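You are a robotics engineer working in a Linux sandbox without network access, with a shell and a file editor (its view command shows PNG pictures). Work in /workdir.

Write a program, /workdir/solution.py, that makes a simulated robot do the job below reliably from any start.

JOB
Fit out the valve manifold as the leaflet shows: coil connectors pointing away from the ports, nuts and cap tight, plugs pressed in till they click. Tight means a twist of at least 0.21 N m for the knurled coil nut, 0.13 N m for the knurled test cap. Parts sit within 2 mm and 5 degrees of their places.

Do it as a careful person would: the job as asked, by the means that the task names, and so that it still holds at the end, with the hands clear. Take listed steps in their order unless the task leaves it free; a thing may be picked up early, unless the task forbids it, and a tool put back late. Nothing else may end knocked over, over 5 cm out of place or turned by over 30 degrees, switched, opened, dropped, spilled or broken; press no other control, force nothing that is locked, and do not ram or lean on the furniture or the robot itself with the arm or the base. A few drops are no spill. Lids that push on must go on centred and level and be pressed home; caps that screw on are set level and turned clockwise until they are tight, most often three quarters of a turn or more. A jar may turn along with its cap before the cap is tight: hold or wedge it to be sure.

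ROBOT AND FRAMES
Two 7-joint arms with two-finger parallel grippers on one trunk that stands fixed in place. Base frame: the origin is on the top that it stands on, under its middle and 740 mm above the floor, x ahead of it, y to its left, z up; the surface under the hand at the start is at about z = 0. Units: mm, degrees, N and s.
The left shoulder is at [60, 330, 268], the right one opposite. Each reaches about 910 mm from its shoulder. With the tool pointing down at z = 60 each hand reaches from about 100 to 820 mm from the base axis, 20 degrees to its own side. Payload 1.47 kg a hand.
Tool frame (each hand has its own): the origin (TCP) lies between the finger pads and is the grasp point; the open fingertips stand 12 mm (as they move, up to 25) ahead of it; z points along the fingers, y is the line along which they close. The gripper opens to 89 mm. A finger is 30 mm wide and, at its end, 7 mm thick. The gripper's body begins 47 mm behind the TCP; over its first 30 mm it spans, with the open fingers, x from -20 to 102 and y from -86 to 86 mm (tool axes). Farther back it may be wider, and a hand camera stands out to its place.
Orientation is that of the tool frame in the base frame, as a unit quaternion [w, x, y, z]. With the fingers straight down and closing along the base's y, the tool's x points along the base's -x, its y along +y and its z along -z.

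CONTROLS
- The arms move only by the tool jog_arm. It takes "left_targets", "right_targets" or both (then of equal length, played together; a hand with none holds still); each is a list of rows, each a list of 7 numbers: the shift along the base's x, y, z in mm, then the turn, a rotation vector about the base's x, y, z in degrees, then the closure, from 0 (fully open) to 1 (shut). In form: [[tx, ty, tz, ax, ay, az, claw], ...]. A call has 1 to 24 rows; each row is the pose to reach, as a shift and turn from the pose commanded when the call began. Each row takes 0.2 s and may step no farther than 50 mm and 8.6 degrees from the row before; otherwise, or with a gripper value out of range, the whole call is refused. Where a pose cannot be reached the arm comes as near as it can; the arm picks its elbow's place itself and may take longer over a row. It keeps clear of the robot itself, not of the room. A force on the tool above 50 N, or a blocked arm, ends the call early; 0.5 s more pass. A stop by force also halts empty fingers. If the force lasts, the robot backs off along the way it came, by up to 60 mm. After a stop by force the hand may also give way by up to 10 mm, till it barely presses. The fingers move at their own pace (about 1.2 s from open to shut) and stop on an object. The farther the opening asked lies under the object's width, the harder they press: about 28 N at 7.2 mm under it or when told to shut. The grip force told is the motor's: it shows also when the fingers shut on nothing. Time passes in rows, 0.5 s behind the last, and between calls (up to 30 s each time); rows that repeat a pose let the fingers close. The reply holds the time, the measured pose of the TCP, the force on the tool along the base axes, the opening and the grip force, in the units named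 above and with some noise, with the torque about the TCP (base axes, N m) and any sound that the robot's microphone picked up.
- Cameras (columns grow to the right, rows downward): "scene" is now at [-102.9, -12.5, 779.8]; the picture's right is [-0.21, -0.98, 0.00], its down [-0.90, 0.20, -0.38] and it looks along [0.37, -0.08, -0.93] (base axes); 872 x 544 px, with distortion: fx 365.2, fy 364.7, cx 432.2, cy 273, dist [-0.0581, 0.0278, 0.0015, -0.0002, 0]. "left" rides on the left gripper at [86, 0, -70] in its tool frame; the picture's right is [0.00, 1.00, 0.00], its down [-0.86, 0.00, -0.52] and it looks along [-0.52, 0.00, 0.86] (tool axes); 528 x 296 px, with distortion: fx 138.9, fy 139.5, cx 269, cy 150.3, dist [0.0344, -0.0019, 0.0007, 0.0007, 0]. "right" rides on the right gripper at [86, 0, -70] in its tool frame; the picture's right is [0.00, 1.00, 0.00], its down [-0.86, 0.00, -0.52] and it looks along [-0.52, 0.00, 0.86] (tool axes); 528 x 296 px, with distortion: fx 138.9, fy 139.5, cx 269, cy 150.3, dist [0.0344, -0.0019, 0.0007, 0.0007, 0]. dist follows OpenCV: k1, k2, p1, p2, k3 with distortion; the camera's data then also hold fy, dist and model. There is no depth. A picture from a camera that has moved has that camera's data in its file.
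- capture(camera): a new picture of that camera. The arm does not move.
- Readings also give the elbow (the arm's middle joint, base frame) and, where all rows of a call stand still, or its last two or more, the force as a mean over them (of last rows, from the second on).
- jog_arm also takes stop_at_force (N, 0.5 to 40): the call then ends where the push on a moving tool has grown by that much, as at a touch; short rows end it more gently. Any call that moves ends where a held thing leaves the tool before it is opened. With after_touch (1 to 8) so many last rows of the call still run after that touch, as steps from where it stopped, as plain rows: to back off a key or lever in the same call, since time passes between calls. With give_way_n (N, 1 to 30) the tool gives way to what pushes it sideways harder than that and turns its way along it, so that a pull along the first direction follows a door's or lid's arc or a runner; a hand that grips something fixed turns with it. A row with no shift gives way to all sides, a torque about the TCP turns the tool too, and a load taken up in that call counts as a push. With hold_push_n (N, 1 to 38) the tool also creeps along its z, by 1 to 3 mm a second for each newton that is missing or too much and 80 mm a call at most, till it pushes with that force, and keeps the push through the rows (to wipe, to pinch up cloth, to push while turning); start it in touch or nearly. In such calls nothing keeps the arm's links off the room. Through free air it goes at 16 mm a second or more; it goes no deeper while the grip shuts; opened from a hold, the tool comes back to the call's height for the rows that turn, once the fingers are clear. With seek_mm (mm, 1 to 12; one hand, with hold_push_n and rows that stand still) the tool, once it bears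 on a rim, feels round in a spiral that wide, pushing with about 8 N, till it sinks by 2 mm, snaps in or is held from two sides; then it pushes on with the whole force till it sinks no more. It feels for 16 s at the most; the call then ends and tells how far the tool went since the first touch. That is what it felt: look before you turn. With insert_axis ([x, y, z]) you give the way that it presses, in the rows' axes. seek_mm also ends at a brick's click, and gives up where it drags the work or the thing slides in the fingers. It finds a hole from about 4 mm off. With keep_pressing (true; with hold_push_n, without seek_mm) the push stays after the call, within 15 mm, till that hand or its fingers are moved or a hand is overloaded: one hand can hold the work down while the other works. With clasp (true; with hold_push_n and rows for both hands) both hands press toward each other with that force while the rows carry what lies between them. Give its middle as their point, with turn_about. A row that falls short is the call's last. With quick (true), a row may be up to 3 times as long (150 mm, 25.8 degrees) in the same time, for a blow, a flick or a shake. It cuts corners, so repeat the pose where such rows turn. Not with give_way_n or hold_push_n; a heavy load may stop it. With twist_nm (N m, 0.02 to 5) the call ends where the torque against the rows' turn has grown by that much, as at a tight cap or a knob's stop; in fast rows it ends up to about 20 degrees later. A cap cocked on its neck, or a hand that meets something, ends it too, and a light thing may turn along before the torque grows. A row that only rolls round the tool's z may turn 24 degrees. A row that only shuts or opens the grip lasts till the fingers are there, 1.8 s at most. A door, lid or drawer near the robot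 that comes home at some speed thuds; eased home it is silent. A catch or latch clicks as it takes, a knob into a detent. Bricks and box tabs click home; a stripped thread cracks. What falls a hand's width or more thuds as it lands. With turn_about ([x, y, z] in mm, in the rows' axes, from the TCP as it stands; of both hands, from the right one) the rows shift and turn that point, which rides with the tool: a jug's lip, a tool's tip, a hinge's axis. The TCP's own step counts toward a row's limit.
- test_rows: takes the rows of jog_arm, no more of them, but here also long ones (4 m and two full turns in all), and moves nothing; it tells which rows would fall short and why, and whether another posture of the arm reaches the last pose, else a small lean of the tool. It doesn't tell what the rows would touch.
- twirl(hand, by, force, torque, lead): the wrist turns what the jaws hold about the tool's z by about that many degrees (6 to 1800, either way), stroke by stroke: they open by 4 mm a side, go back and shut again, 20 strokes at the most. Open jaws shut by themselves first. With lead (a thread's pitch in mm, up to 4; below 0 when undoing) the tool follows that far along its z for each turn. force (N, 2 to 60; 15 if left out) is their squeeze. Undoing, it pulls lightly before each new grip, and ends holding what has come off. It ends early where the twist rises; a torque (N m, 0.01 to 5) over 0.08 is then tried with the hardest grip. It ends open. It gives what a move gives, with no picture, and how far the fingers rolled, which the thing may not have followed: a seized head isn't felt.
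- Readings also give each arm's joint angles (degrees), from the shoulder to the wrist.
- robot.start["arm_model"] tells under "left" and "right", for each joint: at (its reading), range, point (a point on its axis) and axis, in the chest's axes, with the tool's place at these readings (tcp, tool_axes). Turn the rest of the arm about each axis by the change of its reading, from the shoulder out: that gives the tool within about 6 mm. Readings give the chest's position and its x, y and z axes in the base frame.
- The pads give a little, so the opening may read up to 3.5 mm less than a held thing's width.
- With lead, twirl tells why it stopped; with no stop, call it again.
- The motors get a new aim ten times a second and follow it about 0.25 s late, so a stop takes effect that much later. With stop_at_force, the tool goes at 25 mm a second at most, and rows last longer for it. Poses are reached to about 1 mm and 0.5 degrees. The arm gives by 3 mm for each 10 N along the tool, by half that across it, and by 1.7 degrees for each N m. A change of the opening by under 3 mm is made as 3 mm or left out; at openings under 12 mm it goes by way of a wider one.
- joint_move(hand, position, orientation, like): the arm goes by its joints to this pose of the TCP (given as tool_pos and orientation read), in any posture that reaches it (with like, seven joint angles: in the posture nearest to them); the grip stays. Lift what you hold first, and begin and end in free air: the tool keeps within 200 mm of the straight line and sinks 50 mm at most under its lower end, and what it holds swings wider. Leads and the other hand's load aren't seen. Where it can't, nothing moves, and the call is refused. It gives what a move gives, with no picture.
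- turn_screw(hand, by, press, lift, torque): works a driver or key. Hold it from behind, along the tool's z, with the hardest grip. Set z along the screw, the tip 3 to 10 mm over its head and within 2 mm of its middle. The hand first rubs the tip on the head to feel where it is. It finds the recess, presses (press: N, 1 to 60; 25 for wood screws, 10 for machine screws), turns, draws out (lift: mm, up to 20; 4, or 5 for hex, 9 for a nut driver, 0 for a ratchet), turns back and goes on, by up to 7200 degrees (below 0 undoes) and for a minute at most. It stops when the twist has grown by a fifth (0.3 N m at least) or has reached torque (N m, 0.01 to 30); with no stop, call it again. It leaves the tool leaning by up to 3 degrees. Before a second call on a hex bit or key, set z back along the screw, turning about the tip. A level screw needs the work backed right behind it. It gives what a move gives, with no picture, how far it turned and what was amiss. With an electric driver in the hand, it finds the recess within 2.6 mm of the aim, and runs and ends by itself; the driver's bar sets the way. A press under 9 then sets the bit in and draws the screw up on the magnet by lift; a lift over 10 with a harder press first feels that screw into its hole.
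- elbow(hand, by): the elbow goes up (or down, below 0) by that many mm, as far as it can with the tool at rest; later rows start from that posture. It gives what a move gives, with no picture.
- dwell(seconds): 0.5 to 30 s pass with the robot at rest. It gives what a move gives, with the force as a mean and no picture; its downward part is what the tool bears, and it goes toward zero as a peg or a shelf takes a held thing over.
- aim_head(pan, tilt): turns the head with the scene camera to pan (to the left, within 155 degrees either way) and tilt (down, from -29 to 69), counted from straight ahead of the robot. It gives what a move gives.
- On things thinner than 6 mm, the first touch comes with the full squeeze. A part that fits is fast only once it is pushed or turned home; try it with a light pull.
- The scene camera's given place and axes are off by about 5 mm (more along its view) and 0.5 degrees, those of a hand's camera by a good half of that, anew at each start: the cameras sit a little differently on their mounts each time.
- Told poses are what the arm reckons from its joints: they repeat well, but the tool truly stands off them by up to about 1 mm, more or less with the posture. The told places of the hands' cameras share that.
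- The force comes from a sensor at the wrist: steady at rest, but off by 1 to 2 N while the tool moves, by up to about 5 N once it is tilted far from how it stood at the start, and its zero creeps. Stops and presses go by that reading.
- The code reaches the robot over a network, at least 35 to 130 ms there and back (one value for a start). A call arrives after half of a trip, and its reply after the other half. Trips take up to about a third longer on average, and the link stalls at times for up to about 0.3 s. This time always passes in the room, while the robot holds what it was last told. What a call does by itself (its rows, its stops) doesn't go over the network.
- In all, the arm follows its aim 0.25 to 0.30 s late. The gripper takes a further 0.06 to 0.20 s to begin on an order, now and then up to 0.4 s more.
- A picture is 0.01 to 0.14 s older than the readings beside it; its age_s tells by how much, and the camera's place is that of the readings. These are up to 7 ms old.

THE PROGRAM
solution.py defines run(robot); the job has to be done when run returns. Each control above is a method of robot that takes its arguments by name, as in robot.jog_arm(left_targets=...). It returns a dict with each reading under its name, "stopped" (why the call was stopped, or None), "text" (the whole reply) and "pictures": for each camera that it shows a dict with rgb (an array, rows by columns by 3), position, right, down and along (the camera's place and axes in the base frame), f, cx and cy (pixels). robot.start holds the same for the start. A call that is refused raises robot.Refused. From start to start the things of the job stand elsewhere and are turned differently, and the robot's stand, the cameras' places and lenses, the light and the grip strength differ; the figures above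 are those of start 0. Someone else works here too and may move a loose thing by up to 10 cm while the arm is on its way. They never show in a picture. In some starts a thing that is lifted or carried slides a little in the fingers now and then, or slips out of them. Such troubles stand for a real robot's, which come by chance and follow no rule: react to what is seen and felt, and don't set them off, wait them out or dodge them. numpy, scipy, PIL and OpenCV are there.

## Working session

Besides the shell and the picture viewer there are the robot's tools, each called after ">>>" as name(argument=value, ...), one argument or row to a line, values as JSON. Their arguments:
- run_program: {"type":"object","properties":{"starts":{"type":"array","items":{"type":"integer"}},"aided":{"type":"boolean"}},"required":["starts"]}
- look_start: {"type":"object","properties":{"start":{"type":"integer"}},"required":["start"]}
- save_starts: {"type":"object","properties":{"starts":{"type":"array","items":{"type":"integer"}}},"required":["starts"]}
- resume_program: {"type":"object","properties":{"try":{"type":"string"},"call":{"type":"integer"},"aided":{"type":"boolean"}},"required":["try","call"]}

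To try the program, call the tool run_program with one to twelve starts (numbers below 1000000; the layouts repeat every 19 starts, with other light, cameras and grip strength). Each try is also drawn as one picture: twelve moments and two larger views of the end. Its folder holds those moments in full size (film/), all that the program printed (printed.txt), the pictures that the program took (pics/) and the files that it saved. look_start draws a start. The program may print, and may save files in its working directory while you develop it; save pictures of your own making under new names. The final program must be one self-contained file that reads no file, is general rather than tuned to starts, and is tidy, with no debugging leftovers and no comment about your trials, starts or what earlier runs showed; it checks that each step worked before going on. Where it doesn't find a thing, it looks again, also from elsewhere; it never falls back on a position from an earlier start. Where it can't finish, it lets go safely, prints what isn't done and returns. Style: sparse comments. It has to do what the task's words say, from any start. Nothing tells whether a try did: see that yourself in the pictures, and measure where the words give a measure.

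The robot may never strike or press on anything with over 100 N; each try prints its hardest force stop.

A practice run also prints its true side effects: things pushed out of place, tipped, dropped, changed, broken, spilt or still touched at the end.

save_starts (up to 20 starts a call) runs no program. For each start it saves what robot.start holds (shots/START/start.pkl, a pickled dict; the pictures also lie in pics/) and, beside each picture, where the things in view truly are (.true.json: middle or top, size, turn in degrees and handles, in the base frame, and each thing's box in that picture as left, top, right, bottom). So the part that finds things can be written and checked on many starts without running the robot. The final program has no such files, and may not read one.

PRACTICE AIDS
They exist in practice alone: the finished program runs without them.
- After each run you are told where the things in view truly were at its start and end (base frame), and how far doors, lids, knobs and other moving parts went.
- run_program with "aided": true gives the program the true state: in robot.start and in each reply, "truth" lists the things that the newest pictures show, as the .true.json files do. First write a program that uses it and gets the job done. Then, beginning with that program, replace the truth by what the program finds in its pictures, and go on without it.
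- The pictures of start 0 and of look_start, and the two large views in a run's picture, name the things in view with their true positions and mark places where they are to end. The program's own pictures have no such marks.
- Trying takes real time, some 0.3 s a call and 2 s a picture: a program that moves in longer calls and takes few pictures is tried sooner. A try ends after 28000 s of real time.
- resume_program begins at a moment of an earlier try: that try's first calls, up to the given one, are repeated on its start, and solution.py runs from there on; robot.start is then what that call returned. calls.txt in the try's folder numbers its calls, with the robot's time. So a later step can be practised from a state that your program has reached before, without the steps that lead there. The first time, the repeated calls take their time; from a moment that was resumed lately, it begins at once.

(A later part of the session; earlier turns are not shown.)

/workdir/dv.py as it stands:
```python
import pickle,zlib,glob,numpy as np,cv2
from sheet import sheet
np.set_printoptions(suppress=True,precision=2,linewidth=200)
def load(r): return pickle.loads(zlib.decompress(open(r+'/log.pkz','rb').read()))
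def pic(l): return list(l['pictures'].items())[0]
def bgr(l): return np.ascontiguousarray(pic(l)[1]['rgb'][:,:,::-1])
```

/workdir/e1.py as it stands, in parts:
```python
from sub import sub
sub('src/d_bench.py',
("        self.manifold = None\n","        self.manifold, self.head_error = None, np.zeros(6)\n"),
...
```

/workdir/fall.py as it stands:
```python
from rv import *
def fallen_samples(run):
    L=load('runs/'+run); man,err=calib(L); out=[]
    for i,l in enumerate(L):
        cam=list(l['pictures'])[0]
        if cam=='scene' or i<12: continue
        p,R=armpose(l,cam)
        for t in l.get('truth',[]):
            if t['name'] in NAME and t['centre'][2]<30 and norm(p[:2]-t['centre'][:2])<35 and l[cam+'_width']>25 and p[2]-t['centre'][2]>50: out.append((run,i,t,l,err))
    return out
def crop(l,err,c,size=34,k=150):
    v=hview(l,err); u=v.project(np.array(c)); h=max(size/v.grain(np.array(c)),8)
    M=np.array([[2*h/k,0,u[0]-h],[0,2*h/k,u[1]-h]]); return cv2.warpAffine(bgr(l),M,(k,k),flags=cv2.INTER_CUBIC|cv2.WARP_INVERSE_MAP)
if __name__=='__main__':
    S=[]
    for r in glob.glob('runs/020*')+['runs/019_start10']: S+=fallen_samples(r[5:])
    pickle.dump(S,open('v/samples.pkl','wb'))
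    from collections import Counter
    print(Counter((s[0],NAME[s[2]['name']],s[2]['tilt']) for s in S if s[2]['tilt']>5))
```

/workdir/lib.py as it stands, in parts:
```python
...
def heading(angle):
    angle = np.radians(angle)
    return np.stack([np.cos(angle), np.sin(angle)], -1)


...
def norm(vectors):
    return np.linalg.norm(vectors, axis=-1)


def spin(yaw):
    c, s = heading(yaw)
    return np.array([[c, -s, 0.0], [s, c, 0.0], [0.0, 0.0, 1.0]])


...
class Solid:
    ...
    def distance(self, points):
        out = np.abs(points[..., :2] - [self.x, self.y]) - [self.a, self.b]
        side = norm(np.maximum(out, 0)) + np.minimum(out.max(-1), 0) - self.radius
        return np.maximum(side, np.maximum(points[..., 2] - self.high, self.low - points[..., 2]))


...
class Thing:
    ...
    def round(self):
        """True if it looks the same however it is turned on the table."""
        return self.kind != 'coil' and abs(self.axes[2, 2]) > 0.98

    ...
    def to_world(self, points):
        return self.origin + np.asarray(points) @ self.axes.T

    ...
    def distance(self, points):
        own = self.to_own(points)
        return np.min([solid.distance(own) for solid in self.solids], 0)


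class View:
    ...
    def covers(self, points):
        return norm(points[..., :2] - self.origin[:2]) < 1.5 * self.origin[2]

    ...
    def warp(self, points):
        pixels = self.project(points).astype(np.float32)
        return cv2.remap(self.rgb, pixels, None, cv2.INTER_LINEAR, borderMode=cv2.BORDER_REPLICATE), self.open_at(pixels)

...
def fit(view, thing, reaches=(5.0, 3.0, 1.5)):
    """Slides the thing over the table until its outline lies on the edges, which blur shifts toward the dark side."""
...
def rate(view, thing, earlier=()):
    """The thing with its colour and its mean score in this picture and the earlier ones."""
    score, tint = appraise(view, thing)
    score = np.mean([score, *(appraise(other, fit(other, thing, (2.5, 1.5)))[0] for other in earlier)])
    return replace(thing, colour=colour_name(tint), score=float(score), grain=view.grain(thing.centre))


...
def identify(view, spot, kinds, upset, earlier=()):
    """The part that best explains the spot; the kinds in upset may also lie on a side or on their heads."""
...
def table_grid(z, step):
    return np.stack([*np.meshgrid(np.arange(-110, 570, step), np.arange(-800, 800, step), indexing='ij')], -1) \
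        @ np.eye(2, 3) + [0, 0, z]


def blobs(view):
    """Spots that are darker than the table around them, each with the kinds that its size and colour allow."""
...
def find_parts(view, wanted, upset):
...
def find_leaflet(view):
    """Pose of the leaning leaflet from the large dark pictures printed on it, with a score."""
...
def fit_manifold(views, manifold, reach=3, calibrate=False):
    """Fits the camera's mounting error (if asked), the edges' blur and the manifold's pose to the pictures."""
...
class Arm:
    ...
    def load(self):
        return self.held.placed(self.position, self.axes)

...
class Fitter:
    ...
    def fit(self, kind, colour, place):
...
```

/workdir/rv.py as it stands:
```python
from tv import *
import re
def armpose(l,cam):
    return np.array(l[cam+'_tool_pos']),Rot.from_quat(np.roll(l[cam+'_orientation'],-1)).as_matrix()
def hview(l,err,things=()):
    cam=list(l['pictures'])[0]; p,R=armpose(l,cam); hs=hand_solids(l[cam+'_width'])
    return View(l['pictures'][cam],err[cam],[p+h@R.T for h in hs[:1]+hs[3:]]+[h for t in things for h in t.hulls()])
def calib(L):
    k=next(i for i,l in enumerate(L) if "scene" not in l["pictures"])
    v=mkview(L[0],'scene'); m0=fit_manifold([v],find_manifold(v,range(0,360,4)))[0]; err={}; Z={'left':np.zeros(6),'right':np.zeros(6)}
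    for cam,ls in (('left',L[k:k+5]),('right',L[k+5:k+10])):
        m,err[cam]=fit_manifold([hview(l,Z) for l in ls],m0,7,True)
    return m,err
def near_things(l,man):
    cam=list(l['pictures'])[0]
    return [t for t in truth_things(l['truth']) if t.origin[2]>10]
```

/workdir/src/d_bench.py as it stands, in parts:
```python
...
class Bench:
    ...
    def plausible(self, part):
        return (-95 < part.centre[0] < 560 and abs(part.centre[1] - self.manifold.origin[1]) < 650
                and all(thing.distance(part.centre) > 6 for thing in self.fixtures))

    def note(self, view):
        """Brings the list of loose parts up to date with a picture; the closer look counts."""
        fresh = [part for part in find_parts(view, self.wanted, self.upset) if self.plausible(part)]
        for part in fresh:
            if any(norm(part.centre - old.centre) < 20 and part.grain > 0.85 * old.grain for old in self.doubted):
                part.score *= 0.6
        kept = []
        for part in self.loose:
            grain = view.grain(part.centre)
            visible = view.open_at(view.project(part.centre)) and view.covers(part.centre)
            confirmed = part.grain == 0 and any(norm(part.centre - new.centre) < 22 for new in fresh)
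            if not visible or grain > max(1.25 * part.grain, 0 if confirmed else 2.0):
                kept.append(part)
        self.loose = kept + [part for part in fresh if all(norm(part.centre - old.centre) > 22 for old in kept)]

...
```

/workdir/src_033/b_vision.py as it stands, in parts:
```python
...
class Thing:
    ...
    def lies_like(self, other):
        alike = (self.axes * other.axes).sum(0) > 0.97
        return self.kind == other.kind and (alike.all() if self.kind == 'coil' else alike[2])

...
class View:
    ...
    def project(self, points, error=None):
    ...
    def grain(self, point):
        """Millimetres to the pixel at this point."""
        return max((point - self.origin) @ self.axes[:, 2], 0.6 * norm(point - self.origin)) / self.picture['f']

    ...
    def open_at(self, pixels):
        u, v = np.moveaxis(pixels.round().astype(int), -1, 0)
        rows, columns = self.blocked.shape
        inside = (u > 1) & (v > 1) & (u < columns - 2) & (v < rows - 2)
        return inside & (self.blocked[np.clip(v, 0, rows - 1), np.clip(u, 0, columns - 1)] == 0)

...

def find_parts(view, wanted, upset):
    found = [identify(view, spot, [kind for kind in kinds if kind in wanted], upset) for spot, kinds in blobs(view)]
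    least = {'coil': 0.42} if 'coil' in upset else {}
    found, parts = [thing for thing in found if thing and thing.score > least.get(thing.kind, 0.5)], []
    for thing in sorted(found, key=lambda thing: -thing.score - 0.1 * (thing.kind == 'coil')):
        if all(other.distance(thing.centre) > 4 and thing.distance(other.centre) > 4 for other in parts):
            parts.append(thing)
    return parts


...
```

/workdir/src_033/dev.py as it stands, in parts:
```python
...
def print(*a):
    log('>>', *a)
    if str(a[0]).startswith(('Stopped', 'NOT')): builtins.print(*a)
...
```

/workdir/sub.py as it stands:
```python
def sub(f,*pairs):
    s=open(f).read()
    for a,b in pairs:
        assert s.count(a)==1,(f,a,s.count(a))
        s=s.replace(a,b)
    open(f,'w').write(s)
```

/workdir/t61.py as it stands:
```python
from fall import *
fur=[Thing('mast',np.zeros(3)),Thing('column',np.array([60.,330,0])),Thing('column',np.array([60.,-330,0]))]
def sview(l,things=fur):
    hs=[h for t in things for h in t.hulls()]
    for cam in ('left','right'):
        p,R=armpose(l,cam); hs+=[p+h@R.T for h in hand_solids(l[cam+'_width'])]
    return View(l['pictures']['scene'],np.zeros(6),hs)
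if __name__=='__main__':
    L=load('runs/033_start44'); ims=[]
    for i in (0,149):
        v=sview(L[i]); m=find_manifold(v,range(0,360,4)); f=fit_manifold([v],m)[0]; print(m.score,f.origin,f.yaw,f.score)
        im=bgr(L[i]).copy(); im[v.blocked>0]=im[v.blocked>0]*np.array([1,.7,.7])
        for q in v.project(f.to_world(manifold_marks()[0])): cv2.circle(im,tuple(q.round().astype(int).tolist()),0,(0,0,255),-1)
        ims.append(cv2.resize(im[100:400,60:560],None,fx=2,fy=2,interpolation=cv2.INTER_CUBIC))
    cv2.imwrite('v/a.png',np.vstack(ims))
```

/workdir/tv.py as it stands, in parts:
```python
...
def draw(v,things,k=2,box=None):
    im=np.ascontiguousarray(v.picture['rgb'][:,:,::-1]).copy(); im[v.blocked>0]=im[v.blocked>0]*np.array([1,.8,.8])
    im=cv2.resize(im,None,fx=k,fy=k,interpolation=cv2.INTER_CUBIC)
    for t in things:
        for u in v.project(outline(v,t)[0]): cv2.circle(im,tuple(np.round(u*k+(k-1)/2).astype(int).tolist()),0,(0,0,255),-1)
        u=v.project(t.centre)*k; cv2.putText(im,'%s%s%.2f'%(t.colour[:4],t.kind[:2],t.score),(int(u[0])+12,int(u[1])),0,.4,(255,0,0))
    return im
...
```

View /workdir/runs/034_start59/film.png

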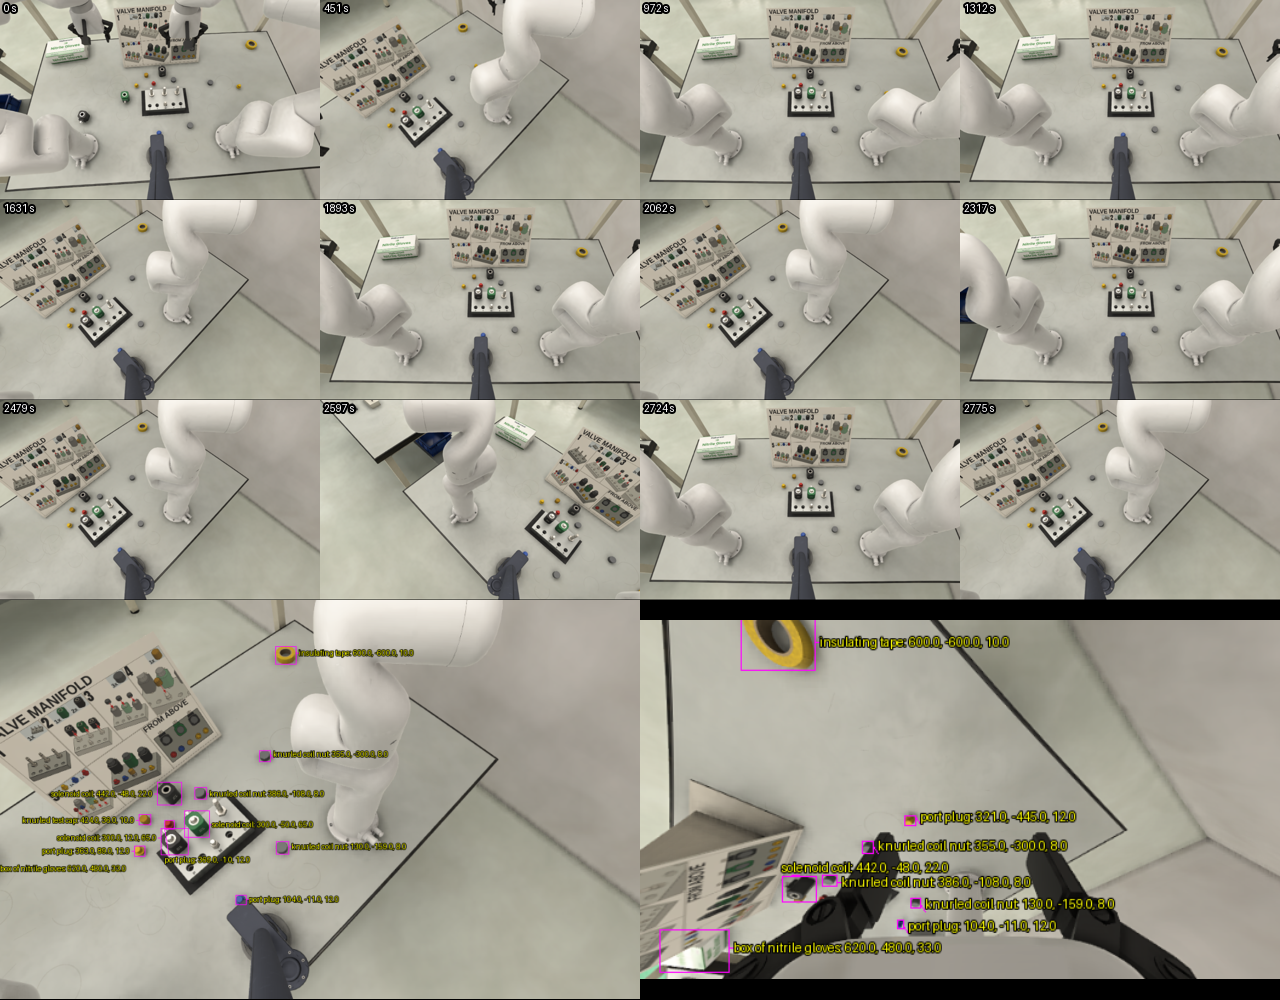

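```bash
cd /workdir && sed -n 1,48p runs/034_start59/out.txt | sed -E 's/ q \[[^]]*\]//' | cut -c1-170 | grep -v '^#.* jog' ; sed -n 38,45p runs/034_start59/out.txt | cut -c1-150; cat t44.py; cat tv.py | head -40
```

```text
#5 head {'pan': 0, 'tilt': 64}
#6 capture scene pic 0
#7 head {'pan': 0, 'tilt': 64}
#8 capture scene pic 1
#11 capture left pic 2
#13 capture left pic 3
#15 capture left pic 4
#17 capture left pic 5
#19 capture left pic 6
>> calib 0.87 [264.7 -51.4   0. ] -0.4 [ 2.4 -1.9  0.3 -0.1 -0.  -0.1]
#23 capture right pic 7
#25 capture right pic 8
#27 capture right pic 9
#29 capture right pic 10
#31 capture right pic 11
>> calib 0.84 [263.8 -50.9   0. ] 0.2 [ 2.5  1.2 -2.3 -0.1 -0.  -0.1]
#33 head {'pan': 0, 'tilt': 64}
#34 capture scene pic 12
   loose greeco(296,140)0.73 yellca(423,32)0.82 greyco(430,-52)0.71 bluepl(104,-12)0.80 greynu(354,-301)0.80 redpl(368,-3)0.79 greynu(385,-109)0.79 greynu(130,-159)0.79 y
#35 test l every row is in reach
#36 test l every row is in reach
#40 capture left pic 13
#42 capture left pic 14
   loose bluepl(104,-12)0.80 greynu(130,-159)0.79 yellpl(319,-445)0.72 greeco(298,143)0.84 greynu(353,-300)0.85 greynu(385,-109)0.82 redpl(369,-2)0.79 yellca(425,34)0.77 
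>> MISHAP the part is not where it was seen
#43 capture left pic 15
#35 test l every row is in reach
#36 test l every row is in reach
#37 jog l t78 [320.2, 639.4, 250.2] yaw -129.7 tilt 0.2 F [0.07, 0.12, 0.11] Mz -0.01 w 53.9 q [-34, -14, -15, 127, -4, 66, 4]    
#38 jog l t82 [361.5, 279.7, 210.7] yaw 142.2 tilt -0.3 F [0.3, 0.2, 0.2] Mz 0.0 w 53.9 q [2, -32, 7, 149, 4, 63, -32]    
#39 jog l t85 [431.0, -52.2, 174.6] yaw 79.6 tilt -0.2 F [-0.1, 0.3, 0.0] Mz -0.01 w 53.9 q [24, 16, 24, 107, -8, 59, -49]    
#40 capture left pic 13
#41 jog l t89 [430.9, -51.5, 174.3] yaw 10.1 tilt -0.2 F [0.4, 0.2, 0.3] Mz 0.0 w 53.9 q [18, 17, 31, 108, -10, 58, -117]    
#42 capture left pic 14
from fall import *
L=load('runs/'+sys.argv[1]); man,err=calib(L); leaf=find_leaflet(mkview(L[0],'scene')); print(leaf.origin,leaf.yaw,leaf.score); ims=[]
fur=[Thing('mast',np.zeros(3)),Thing('column',np.array([60.,330,0])),Thing('column',np.array([60.,-330,0])),leaf,man,replace(man,kind='mat')]
for i in map(int,sys.argv[2:]):
    l=L[i]; v=hview(l,err,fur); im=bgr(l).copy(); im[v.blocked>0]=im[v.blocked>0]*np.array([1,.7,.7]); ims.append(im)
ims+=[0*ims[0]]*(len(ims)%2)
cv2.imwrite('v/a.png',np.vstack([np.hstack(ims[i:i+2]) for i in range(0,len(ims),2)]))
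from dv import *
import lib,json,sys,time
from lib import *
from scipy.spatial.transform import Rotation as Rot
NAME={'solenoid coil':'coil','knurled coil nut':'nut','knurled test cap':'cap','port plug':'plug'}
def truth_things(T):
    out=[]
    for t in T:
        if t['name'] in NAME:
            k=NAME[t['name']]; o=np.array([*t['centre'][:2],t['foot_top_z'][0]]); ax=spin(t['yaw']+90)
            if k=='coil': o=o-9.5*ax[:,0]
            out.append(Thing(k,o,ax))
    return out
def robot_screens():
    return [cylinder(78,0,12,60,y).vertices() for y in(330,-330)]+[cylinder(52,z,z+100,60,y).vertices() for y in(330,-330) for z in (0,100,200)]+[cylinder(52,0,50).vertices(),Solid(5,0,30,22,0,0,330).vertices()]
def mkview(l,cam,man=None,err=np.zeros(6)):
    sc=robot_screens()+(man.hulls()+replace(man,kind='mat').hulls() if man else [])
    if cam!='scene':
        R=Rot.from_quat(np.roll(l[cam+'_orientation'],-1)).as_matrix(); p=np.array(l[cam+'_tool_pos'])
        hs=hand_solids(l[cam+'_width']); sc+=[p+h@R.T for h in hs[:1]+hs[3:]]
    return View(l['pictures'][cam],err,sc)
def draw(v,things,k=2,box=None):
    im=np.ascontiguousarray(v.picture['rgb'][:,:,::-1]).copy(); im[v.blocked>0]=im[v.blocked>0]*np.array([1,.8,.8])
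    im=cv2.resize(im,None,fx=k,fy=k,interpolation=cv2.INTER_CUBIC)
    for t in things:
        for u in v.project(outline(v,t)[0]): cv2.circle(im,tuple(np.round(u*k+(k-1)/2).astype(int).tolist()),0,(0,0,255),-1)
        u=v.project(t.centre)*k; cv2.putText(im,'%s%s%.2f'%(t.colour[:4],t.kind[:2],t.score),(int(u[0])+12,int(u[1])),0,.4,(255,0,0))
    return im
def compare(F,T,tag,v):
    s=[]
    for t in T:
        f=min(F,key=lambda f:norm(f.origin-t.origin),default=None)
        if f is None or norm(f.origin-t.origin)>22: s.append('MISS %s(%d,%d)%s'%(t.kind,*t.origin[:2],'' if v.open_at(v.project(t.centre)) else 'hid'))
        else: s.append('%s%s%s:%.2f'%('' if f.kind==t.kind else 'WRONG',f.colour[:4],f.kind[:2],f.score)+('/%d'%wrap(f.yaw-t.yaw) if t.kind=='coil' else ''))
    for f in F:
        if all(norm(f.origin-t.origin)>22 for t in T): s.append('FALSE %s %s(%d,%d):%.2f'%(f.colour,f.kind,*f.origin[:2],f.score))
    print(tag,' '.join(s))
if __name__=='__main__':
    for s in range(19):
        st=pickle.load(open(f'shots/{s}/start.pkl','rb')); T=json.load(open(f'shots/{s}/pics/000_scene.true.json'))['things']
```

```bash
cd /workdir && cat > t64.py <<'EOF'
from t61 import *
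L=load('runs/034_start59'); man,err=calib(L); v0=sview(L[0]); leaf=find_leaflet(v0); print(leaf.origin,leaf.yaw,leaf.score)
seen=fit_manifold([v0],man,7)[0]; off=man.origin-seen.origin; print('off',off); leaf.origin=leaf.origin+off
scr=fur+[replace(leaf,origin=leaf.to_world([0,0,16])),man,replace(man,kind='mat')]
ims=[]
for i in (13,14):
    l=L[i]; v=hview(l,err,scr); F=find_parts(v,['coil','nut','cap','plug'],set())
    print([(s[:2].round(),k) for s,k in blobs(v) if norm(s[:2]-[435,-50])<60])
    t=Thing('coil',np.r_[np.array([442,-48])-9.5*heading(11),0],spin(11)); r=rate(v,fit(v,t)); print(r.score,r.origin,r.yaw,r.colour, leaf.distance(t.centre))
    ims.append(draw(v,F+[r]))
cv2.imwrite('v/a.png',np.vstack(ims))
EOF
python t64.py
```

```text
[492. -60.   0.] 0.0 0.55915916
off [-0.64  8.12  0.  ]
[(array([422., -68.]), ('nut',)), (array([488., -55.]), ('nut',)), (array([488., -25.]), ('nut',)), (array([442., -50.]), ('coil',))]
0.8094307088381204 [432.56 -51.95   0.  ] 10.232960721272804 grey 62.27434574056892
[(array([418., -58.]), ('nut',)), (array([485., -62.]), ('nut',)), (array([465., -50.]), ('coil',))]
0.7294607173321415 [432.37 -52.39   0.  ] 10.826419923911008 grey 62.27434574056892
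```

View /workdir/v/a.png

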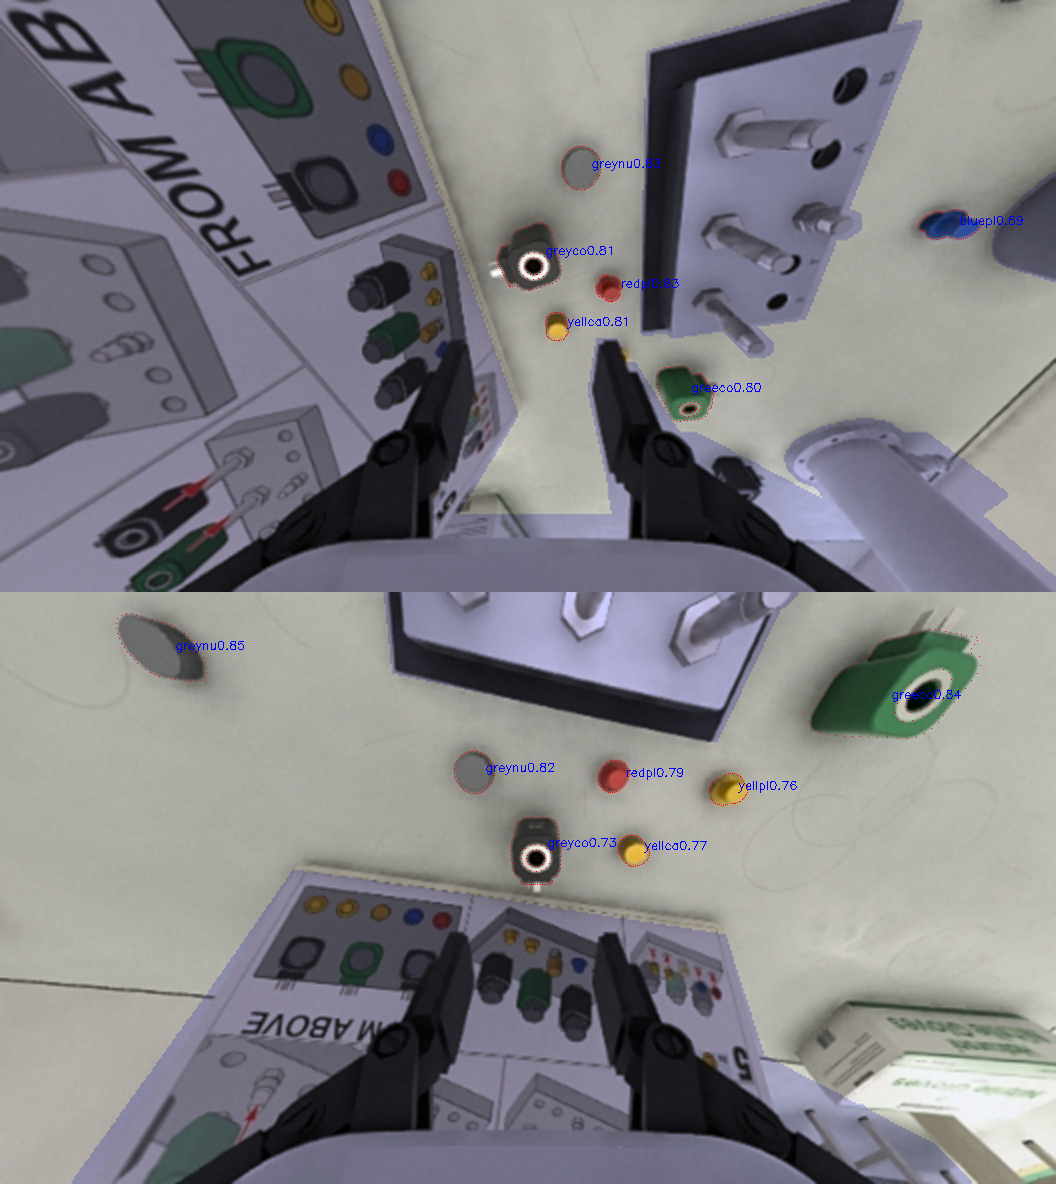

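```bash
cd /workdir && cat >> t64.py <<'EOF'
view=v
grid = table_grid(10, 2.5)
rgb, seen = view.warp(grid)
seen &= view.covers(grid)
coarse = np.clip(rgb[::3, ::3] * 120, 1, 255).astype(np.uint8)
coarse[~seen[::3, ::3]] = np.median(coarse[seen[::3, ::3]], 0) if seen.sum() > 99 else 120
table = cv2.resize(cv2.medianBlur(coarse, 25), rgb.shape[1::-1]) / 120
darker = np.clip((0.9 - (rgb / table).min(2)) / 0.18, 0, 1) * seen
dark=cv2.morphologyEx(darker, cv2.MORPH_CLOSE, np.ones((5, 5)))
depth = cv2.GaussianBlur(dark, (0, 0), 7.5) - cv2.GaussianBlur(dark, (0, 0), 2.5 * 7.5)
sl=np.s_[160:272,240:360]
im=np.hstack([(rgb[sl][...,::-1]*150).clip(0,255)]+[np.dstack([a[sl]*255]*3).clip(0,255) for a in (darker,dark,depth*2)]).astype(np.uint8)
cv2.imwrite('v/a.png',cv2.resize(im,None,fx=3,fy=3,interpolation=cv2.INTER_NEAREST))
print(depth[208:236:2,300].round(2))
t=identify(view,np.array([465,-50,10.]),['coil'],set()); print(t and (t.score,t.origin))
t=identify(view,np.array([430,-52,22.]),['coil'],set()); print(t and (t.score,t.origin))
EOF
python t64.py | tail -3
```

```text
[0.18 0.24 0.29 0.33 0.37 0.39 0.41 0.42 0.43 0.43 0.44 0.44 0.43 0.42]
None
(0.7377800562523436, array([432.88, -52.24,  -0.  ]))
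```

View /workdir/v/a.png

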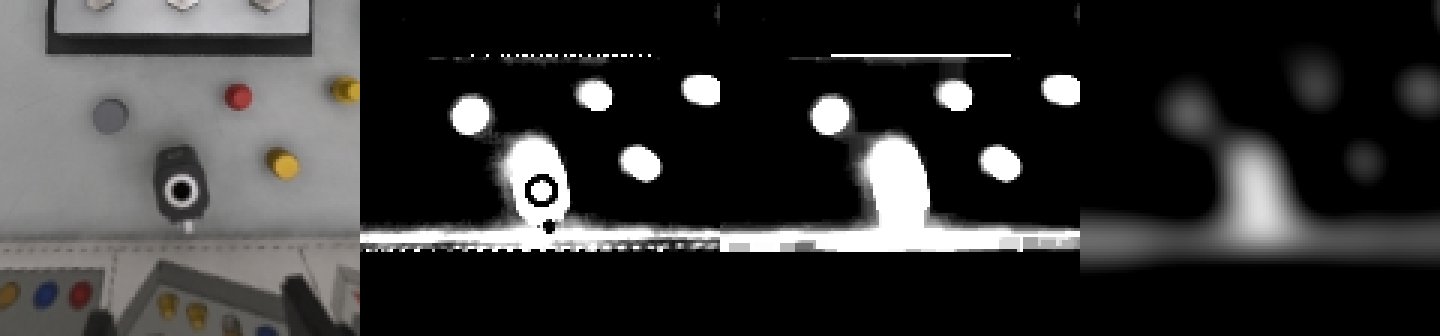

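```bash
cd /workdir && cat t33.py && (time python t33.py 6 | tail -8)
```

```text
# regression of find_parts on logged views
from rv import *
import multiprocessing as mp
from collections import Counter
if len(sys.argv)>2:
    src=open(sys.argv[2]).read(); exec(src[:src.index('class Arm')])
def one(r):
    L=load(r); man,err=calib(L); leaf=find_leaflet(mkview(L[0],'scene')); out=[]
    fur=[Thing('mast',np.zeros(3)),Thing('column',np.array([60.,330,0])),Thing('column',np.array([60.,-330,0])),replace(leaf,origin=leaf.to_world([0,0,16])),man,replace(man,kind='mat')]
    pick=[i for i,l in enumerate(L) if i==1 or (i>11 and 'scene' not in l['pictures'] and l[list(l['pictures'])[0]+'_width']>29 and armpose(l,list(l['pictures'])[0])[0][2]>170)][:int(sys.argv[1])]
    for i in pick:
        l=L[i]; cam=list(l['pictures'])[0]; T=[t for t in l['truth'] if t['name'] in NAME]
        if any(t['tilt']>3 or t['centre'][2]>110 for t in T): continue
        T=truth_things(T); fitted=[t for t in T if t.origin[2]>10]
        v=mkview(l,'scene',man) if cam=='scene' else hview(l,err,fur+fitted)
        F=[f for f in find_parts(v,list(HANDLING),()) if all(t.distance(f.centre)>6 for t in fur) and -70<f.centre[0]<560]
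        for t in T:
            if t in fitted or not(v.open_at(v.project(t.centre)) and v.covers(t.centre)): continue
            f=min(F,key=lambda f:norm(f.centre-t.centre),default=None); g='scene' if cam=='scene' else 'near' if v.grain(t.centre)<2.0 else 'far'
            res='miss' if f is None or norm(f.centre-t.centre)>22 else 'kind' if f.kind!=t.kind else 'yaw' if t.kind=='coil' and abs(wrap(f.yaw-t.yaw))>20 else 'ok'
            out.append((g,t.kind,res,0 if res=='miss' else f.score,r[5:]+':%d'%i))
        out+=[('any',f.kind,'false',f.score,r[5:]+':%d(%d,%d)'%(i,*f.centre[:2])) for f in F if all(norm(f.centre-t.centre)>22 for t in T)]
    return out
if __name__=='__main__':
    R=sum(mp.Pool(2).map(one,glob.glob('runs/020*')+glob.glob('runs/022*'),1),[])
    for key in sorted({r[:2] for r in R}):
        Q=[r for r in R if r[:2]==key]; ok=[r[3] for r in Q if r[2] in('ok','false')]
        print(*key,dict(Counter(r[2] for r in Q)),np.round(100*np.percentile(ok,[0,10,50,90])).astype(int),*([r[4]+r[2] for r in Q if r[2]!='ok'][:12] if key[0]=='near' else []))
near cap {'ok': 23, 'kind': 1} [57 62 76 81] 022_start2:12kind
near coil {'ok': 87, 'yaw': 8, 'kind': 2} [61 76 80 83] 020_start17:20yaw 020_start2:12yaw 020_start0:21yaw 020_start14:12yaw 022_start4:12kind 022_start12:15yaw 022_start12:16yaw 022_start13:15kind 022_start2:12yaw 022_start14:12yaw
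near nut {'ok': 36} [81 81 84 86]
near plug {'ok': 55} [60 68 73 80]
scene cap {'ok': 21, 'miss': 3} [73 74 79 81]
scene coil {'ok': 57, 'yaw': 5, 'miss': 5, 'kind': 2} [69 75 80 83]
scene nut {'ok': 68, 'miss': 1} [61 79 82 86]
scene plug {'ok': 80, 'kind': 3} [55 66 74 81]
real	2m47.612s
user	5m22.912s
sys	0m3.590s
```

```bash
cd /workdir && python t33.py 6 > v/t33_before.txt; cat > e2.py <<'EOF'
from sub import sub
sub('src/b_vision.py',
('''    darker = np.clip((0.9 - (rgb / table).min(2)) / 0.18, 0, 1) * seen
    coloured = np.clip((np.ptp(rgb / table, axis=2) - 0.12) / 0.12, 0, 1)
    spots = []
    for dark, sigma, window, kinds in ((darker * (1 - coloured), 3.2, 9, ('nut',)), (darker * coloured, 3.2, 9, ('cap', 'plug')),
                                       (cv2.morphologyEx(darker, cv2.MORPH_CLOSE, np.ones((5, 5))), 7.5, 19, ('coil',))):
''','''    dim, deep = (np.clip((level - (rgb / table).min(2)) / 0.18, 0, 1) * seen for level in (0.9, 0.78))
    coloured = np.clip((np.ptp(rgb / table, axis=2) - 0.12) / 0.12, 0, 1)
    searches = [(dim * (1 - coloured), 3.2, 9, ('nut',)), (dim * coloured, 3.2, 9, ('cap', 'plug')),
                (cv2.morphologyEx(deep, cv2.MORPH_CLOSE, np.ones((5, 5))), 7.5, 19, ('coil',))]
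    spots = []
    for dark, sigma, window, kinds in searches:
'''))
EOF
python e2.py; ./build.sh dev; python t33.py 6 > v/t33_after.txt; cat v/t33_before.txt; echo; cat v/t33_after.txt
```

```text
1573 solution.py
any coil {'false': 6} [51 51 58 67]
any nut {'false': 41} [50 51 58 72]
any plug {'false': 5} [50 51 53 58]
far cap {'ok': 28, 'kind': 1} [75 77 80 85]
far coil {'ok': 22, 'yaw': 2, 'kind': 1, 'miss': 2} [73 79 83 86]
far nut {'ok': 40, 'miss': 2} [79 82 84 87]
far plug {'ok': 41, 'kind': 8} [64 65 73 79]
near cap {'ok': 23, 'kind': 1} [57 62 76 81] 022_start2:12kind
near coil {'ok': 87, 'yaw': 8, 'kind': 2} [61 76 80 83] 020_start17:20yaw 020_start2:12yaw 020_start0:21yaw 020_start14:12yaw 022_start4:12kind 022_start12:15yaw 022_start12:16yaw 022_start13:15kind 022_start2:12yaw 022_start14:12yaw
near nut {'ok': 36} [81 81 84 86]
near plug {'ok': 55} [60 68 73 80]
scene cap {'ok': 21, 'miss': 3} [73 74 79 81]
scene coil {'ok': 57, 'yaw': 5, 'miss': 5, 'kind': 2} [69 75 80 83]
scene nut {'ok': 68, 'miss': 1} [61 79 82 86]
scene plug {'ok': 80, 'kind': 3} [55 66 74 81]

any coil {'false': 6} [51 52 58 67]
any nut {'false': 41} [50 51 58 72]
any plug {'false': 5} [50 51 53 58]
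far cap {'ok': 28, 'kind': 1} [75 77 80 85]
far coil {'ok': 22, 'yaw': 2, 'kind': 1, 'miss': 2} [73 79 83 86]
far nut {'ok': 40, 'miss': 2} [79 82 84 87]
far plug {'ok': 41, 'kind': 8} [64 65 73 79]
near cap {'ok': 23, 'kind': 1} [57 62 76 81] 022_start2:12kind
near coil {'ok': 86, 'yaw': 8, 'kind': 3} [69 76 80 83] 020_start17:20yaw 020_start2:12yaw 020_start0:21yaw 020_start14:12yaw 022_start4:12kind 022_start12:15yaw 022_start12:16yaw 022_start13:15kind 022_start13:16kind 022_start2:12yaw 022_start14:12yaw
near nut {'ok': 36} [81 81 84 86]
near plug {'ok': 55} [60 68 73 80]
scene cap {'ok': 21, 'miss': 3} [73 74 79 81]
scene coil {'ok': 58, 'yaw': 4, 'miss': 5, 'kind': 2} [69 75 80 83]
scene nut {'ok': 68, 'miss': 1} [61 79 82 86]
scene plug {'ok': 80, 'kind': 3} [55 66 74 81]
```

```bash
cd /workdir && cat > e2.py <<'EOF'
from sub import sub
sub('src/b_vision.py',
('''def find_parts(view, wanted, upset):
    found = [identify(view, spot, [kind for kind in kinds if kind in wanted], upset) for spot, kinds in blobs(view)]
    least = {'coil': 0.42} if 'coil' in upset else {}
    found, parts = [thing for thing in found if thing and thing.score > least.get(thing.kind, 0.5)], []
    for thing in sorted(found, key=lambda thing: -thing.score - 0.1 * (thing.kind == 'coil')):
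''','''def find_parts(view, wanted, upset, expected=()):
    """The parts at the dark spots, and at the places of expected parts that no spot accounts for."""
    def parts_at(spots):
        things = [identify(view, spot, [kind for kind in kinds if kind in wanted], upset) for spot, kinds in spots]
        return [thing for thing in things if thing and thing.score > (0.42 if thing.kind in {'coil'} & upset else 0.5)]

    found, parts = parts_at(blobs(view)), []
    found += parts_at((part.centre, [part.kind]) for part in expected
                      if not any(thing.lies_like(part) and norm(thing.centre - part.centre) < 12 for thing in found))
    for thing in sorted(found, key=lambda thing: -thing.score - 0.1 * (thing.kind == 'coil')):
'''))
sub('src/d_bench.py',
('''        fresh = [part for part in find_parts(view, self.wanted, self.upset) if self.plausible(part)]
''','''        visible = [part for part in self.loose if view.open_at(view.project(part.centre)) and view.covers(part.centre)]
        fresh = [part for part in find_parts(view, self.wanted, self.upset, visible) if self.plausible(part)]
'''),
('''            grain = view.grain(part.centre)
            visible = view.open_at(view.project(part.centre)) and view.covers(part.centre)
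            confirmed = part.grain == 0 and any(norm(part.centre - new.centre) < 22 for new in fresh)
            if not visible or grain > max(1.25 * part.grain, 0 if confirmed else 2.0):
''','''            confirmed = part.grain == 0 and any(norm(part.centre - new.centre) < 22 for new in fresh)
            if part not in visible or view.grain(part.centre) > max(1.25 * part.grain, 0 if confirmed else 2.0):
'''))
EOF
python e2.py; ./build.sh dev; sed -i 's/find_parts(v,list(HANDLING),())/find_parts(v,list(HANDLING),set(),[t.moved(np.r_[3,-3,0,0,0,8]) for t in T if t not in fitted and cam!="scene" and v.open_at(v.project(t.centre)) and v.covers(t.centre)])/' t33.py; python t33.py 6
```

```text
1577 solution.py
any coil {'false': 7} [51 52 57 67]
any nut {'false': 40} [50 51 58 69]
any plug {'false': 5} [50 51 53 58]
far cap {'ok': 28, 'kind': 1} [75 77 80 85]
far coil {'ok': 24, 'yaw': 3} [73 79 83 86]
far nut {'ok': 40, 'miss': 2} [79 82 84 87]
far plug {'ok': 41, 'kind': 8} [64 65 73 79]
near cap {'ok': 23, 'kind': 1} [57 62 76 81] 022_start2:12kind
near coil {'ok': 88, 'yaw': 8, 'kind': 1} [69 76 80 83] 020_start17:20yaw 020_start2:12yaw 020_start0:21yaw 020_start14:12yaw 022_start4:12kind 022_start12:15yaw 022_start12:16yaw 022_start2:12yaw 022_start14:12yaw
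near nut {'ok': 36} [81 81 84 86]
near plug {'ok': 55} [60 68 73 80]
scene cap {'ok': 21, 'miss': 3} [73 74 79 81]
scene coil {'ok': 58, 'yaw': 4, 'miss': 5, 'kind': 2} [69 75 80 83]
scene nut {'ok': 68, 'miss': 1} [61 79 82 86]
scene plug {'ok': 80, 'kind': 3} [55 66 74 81]
```

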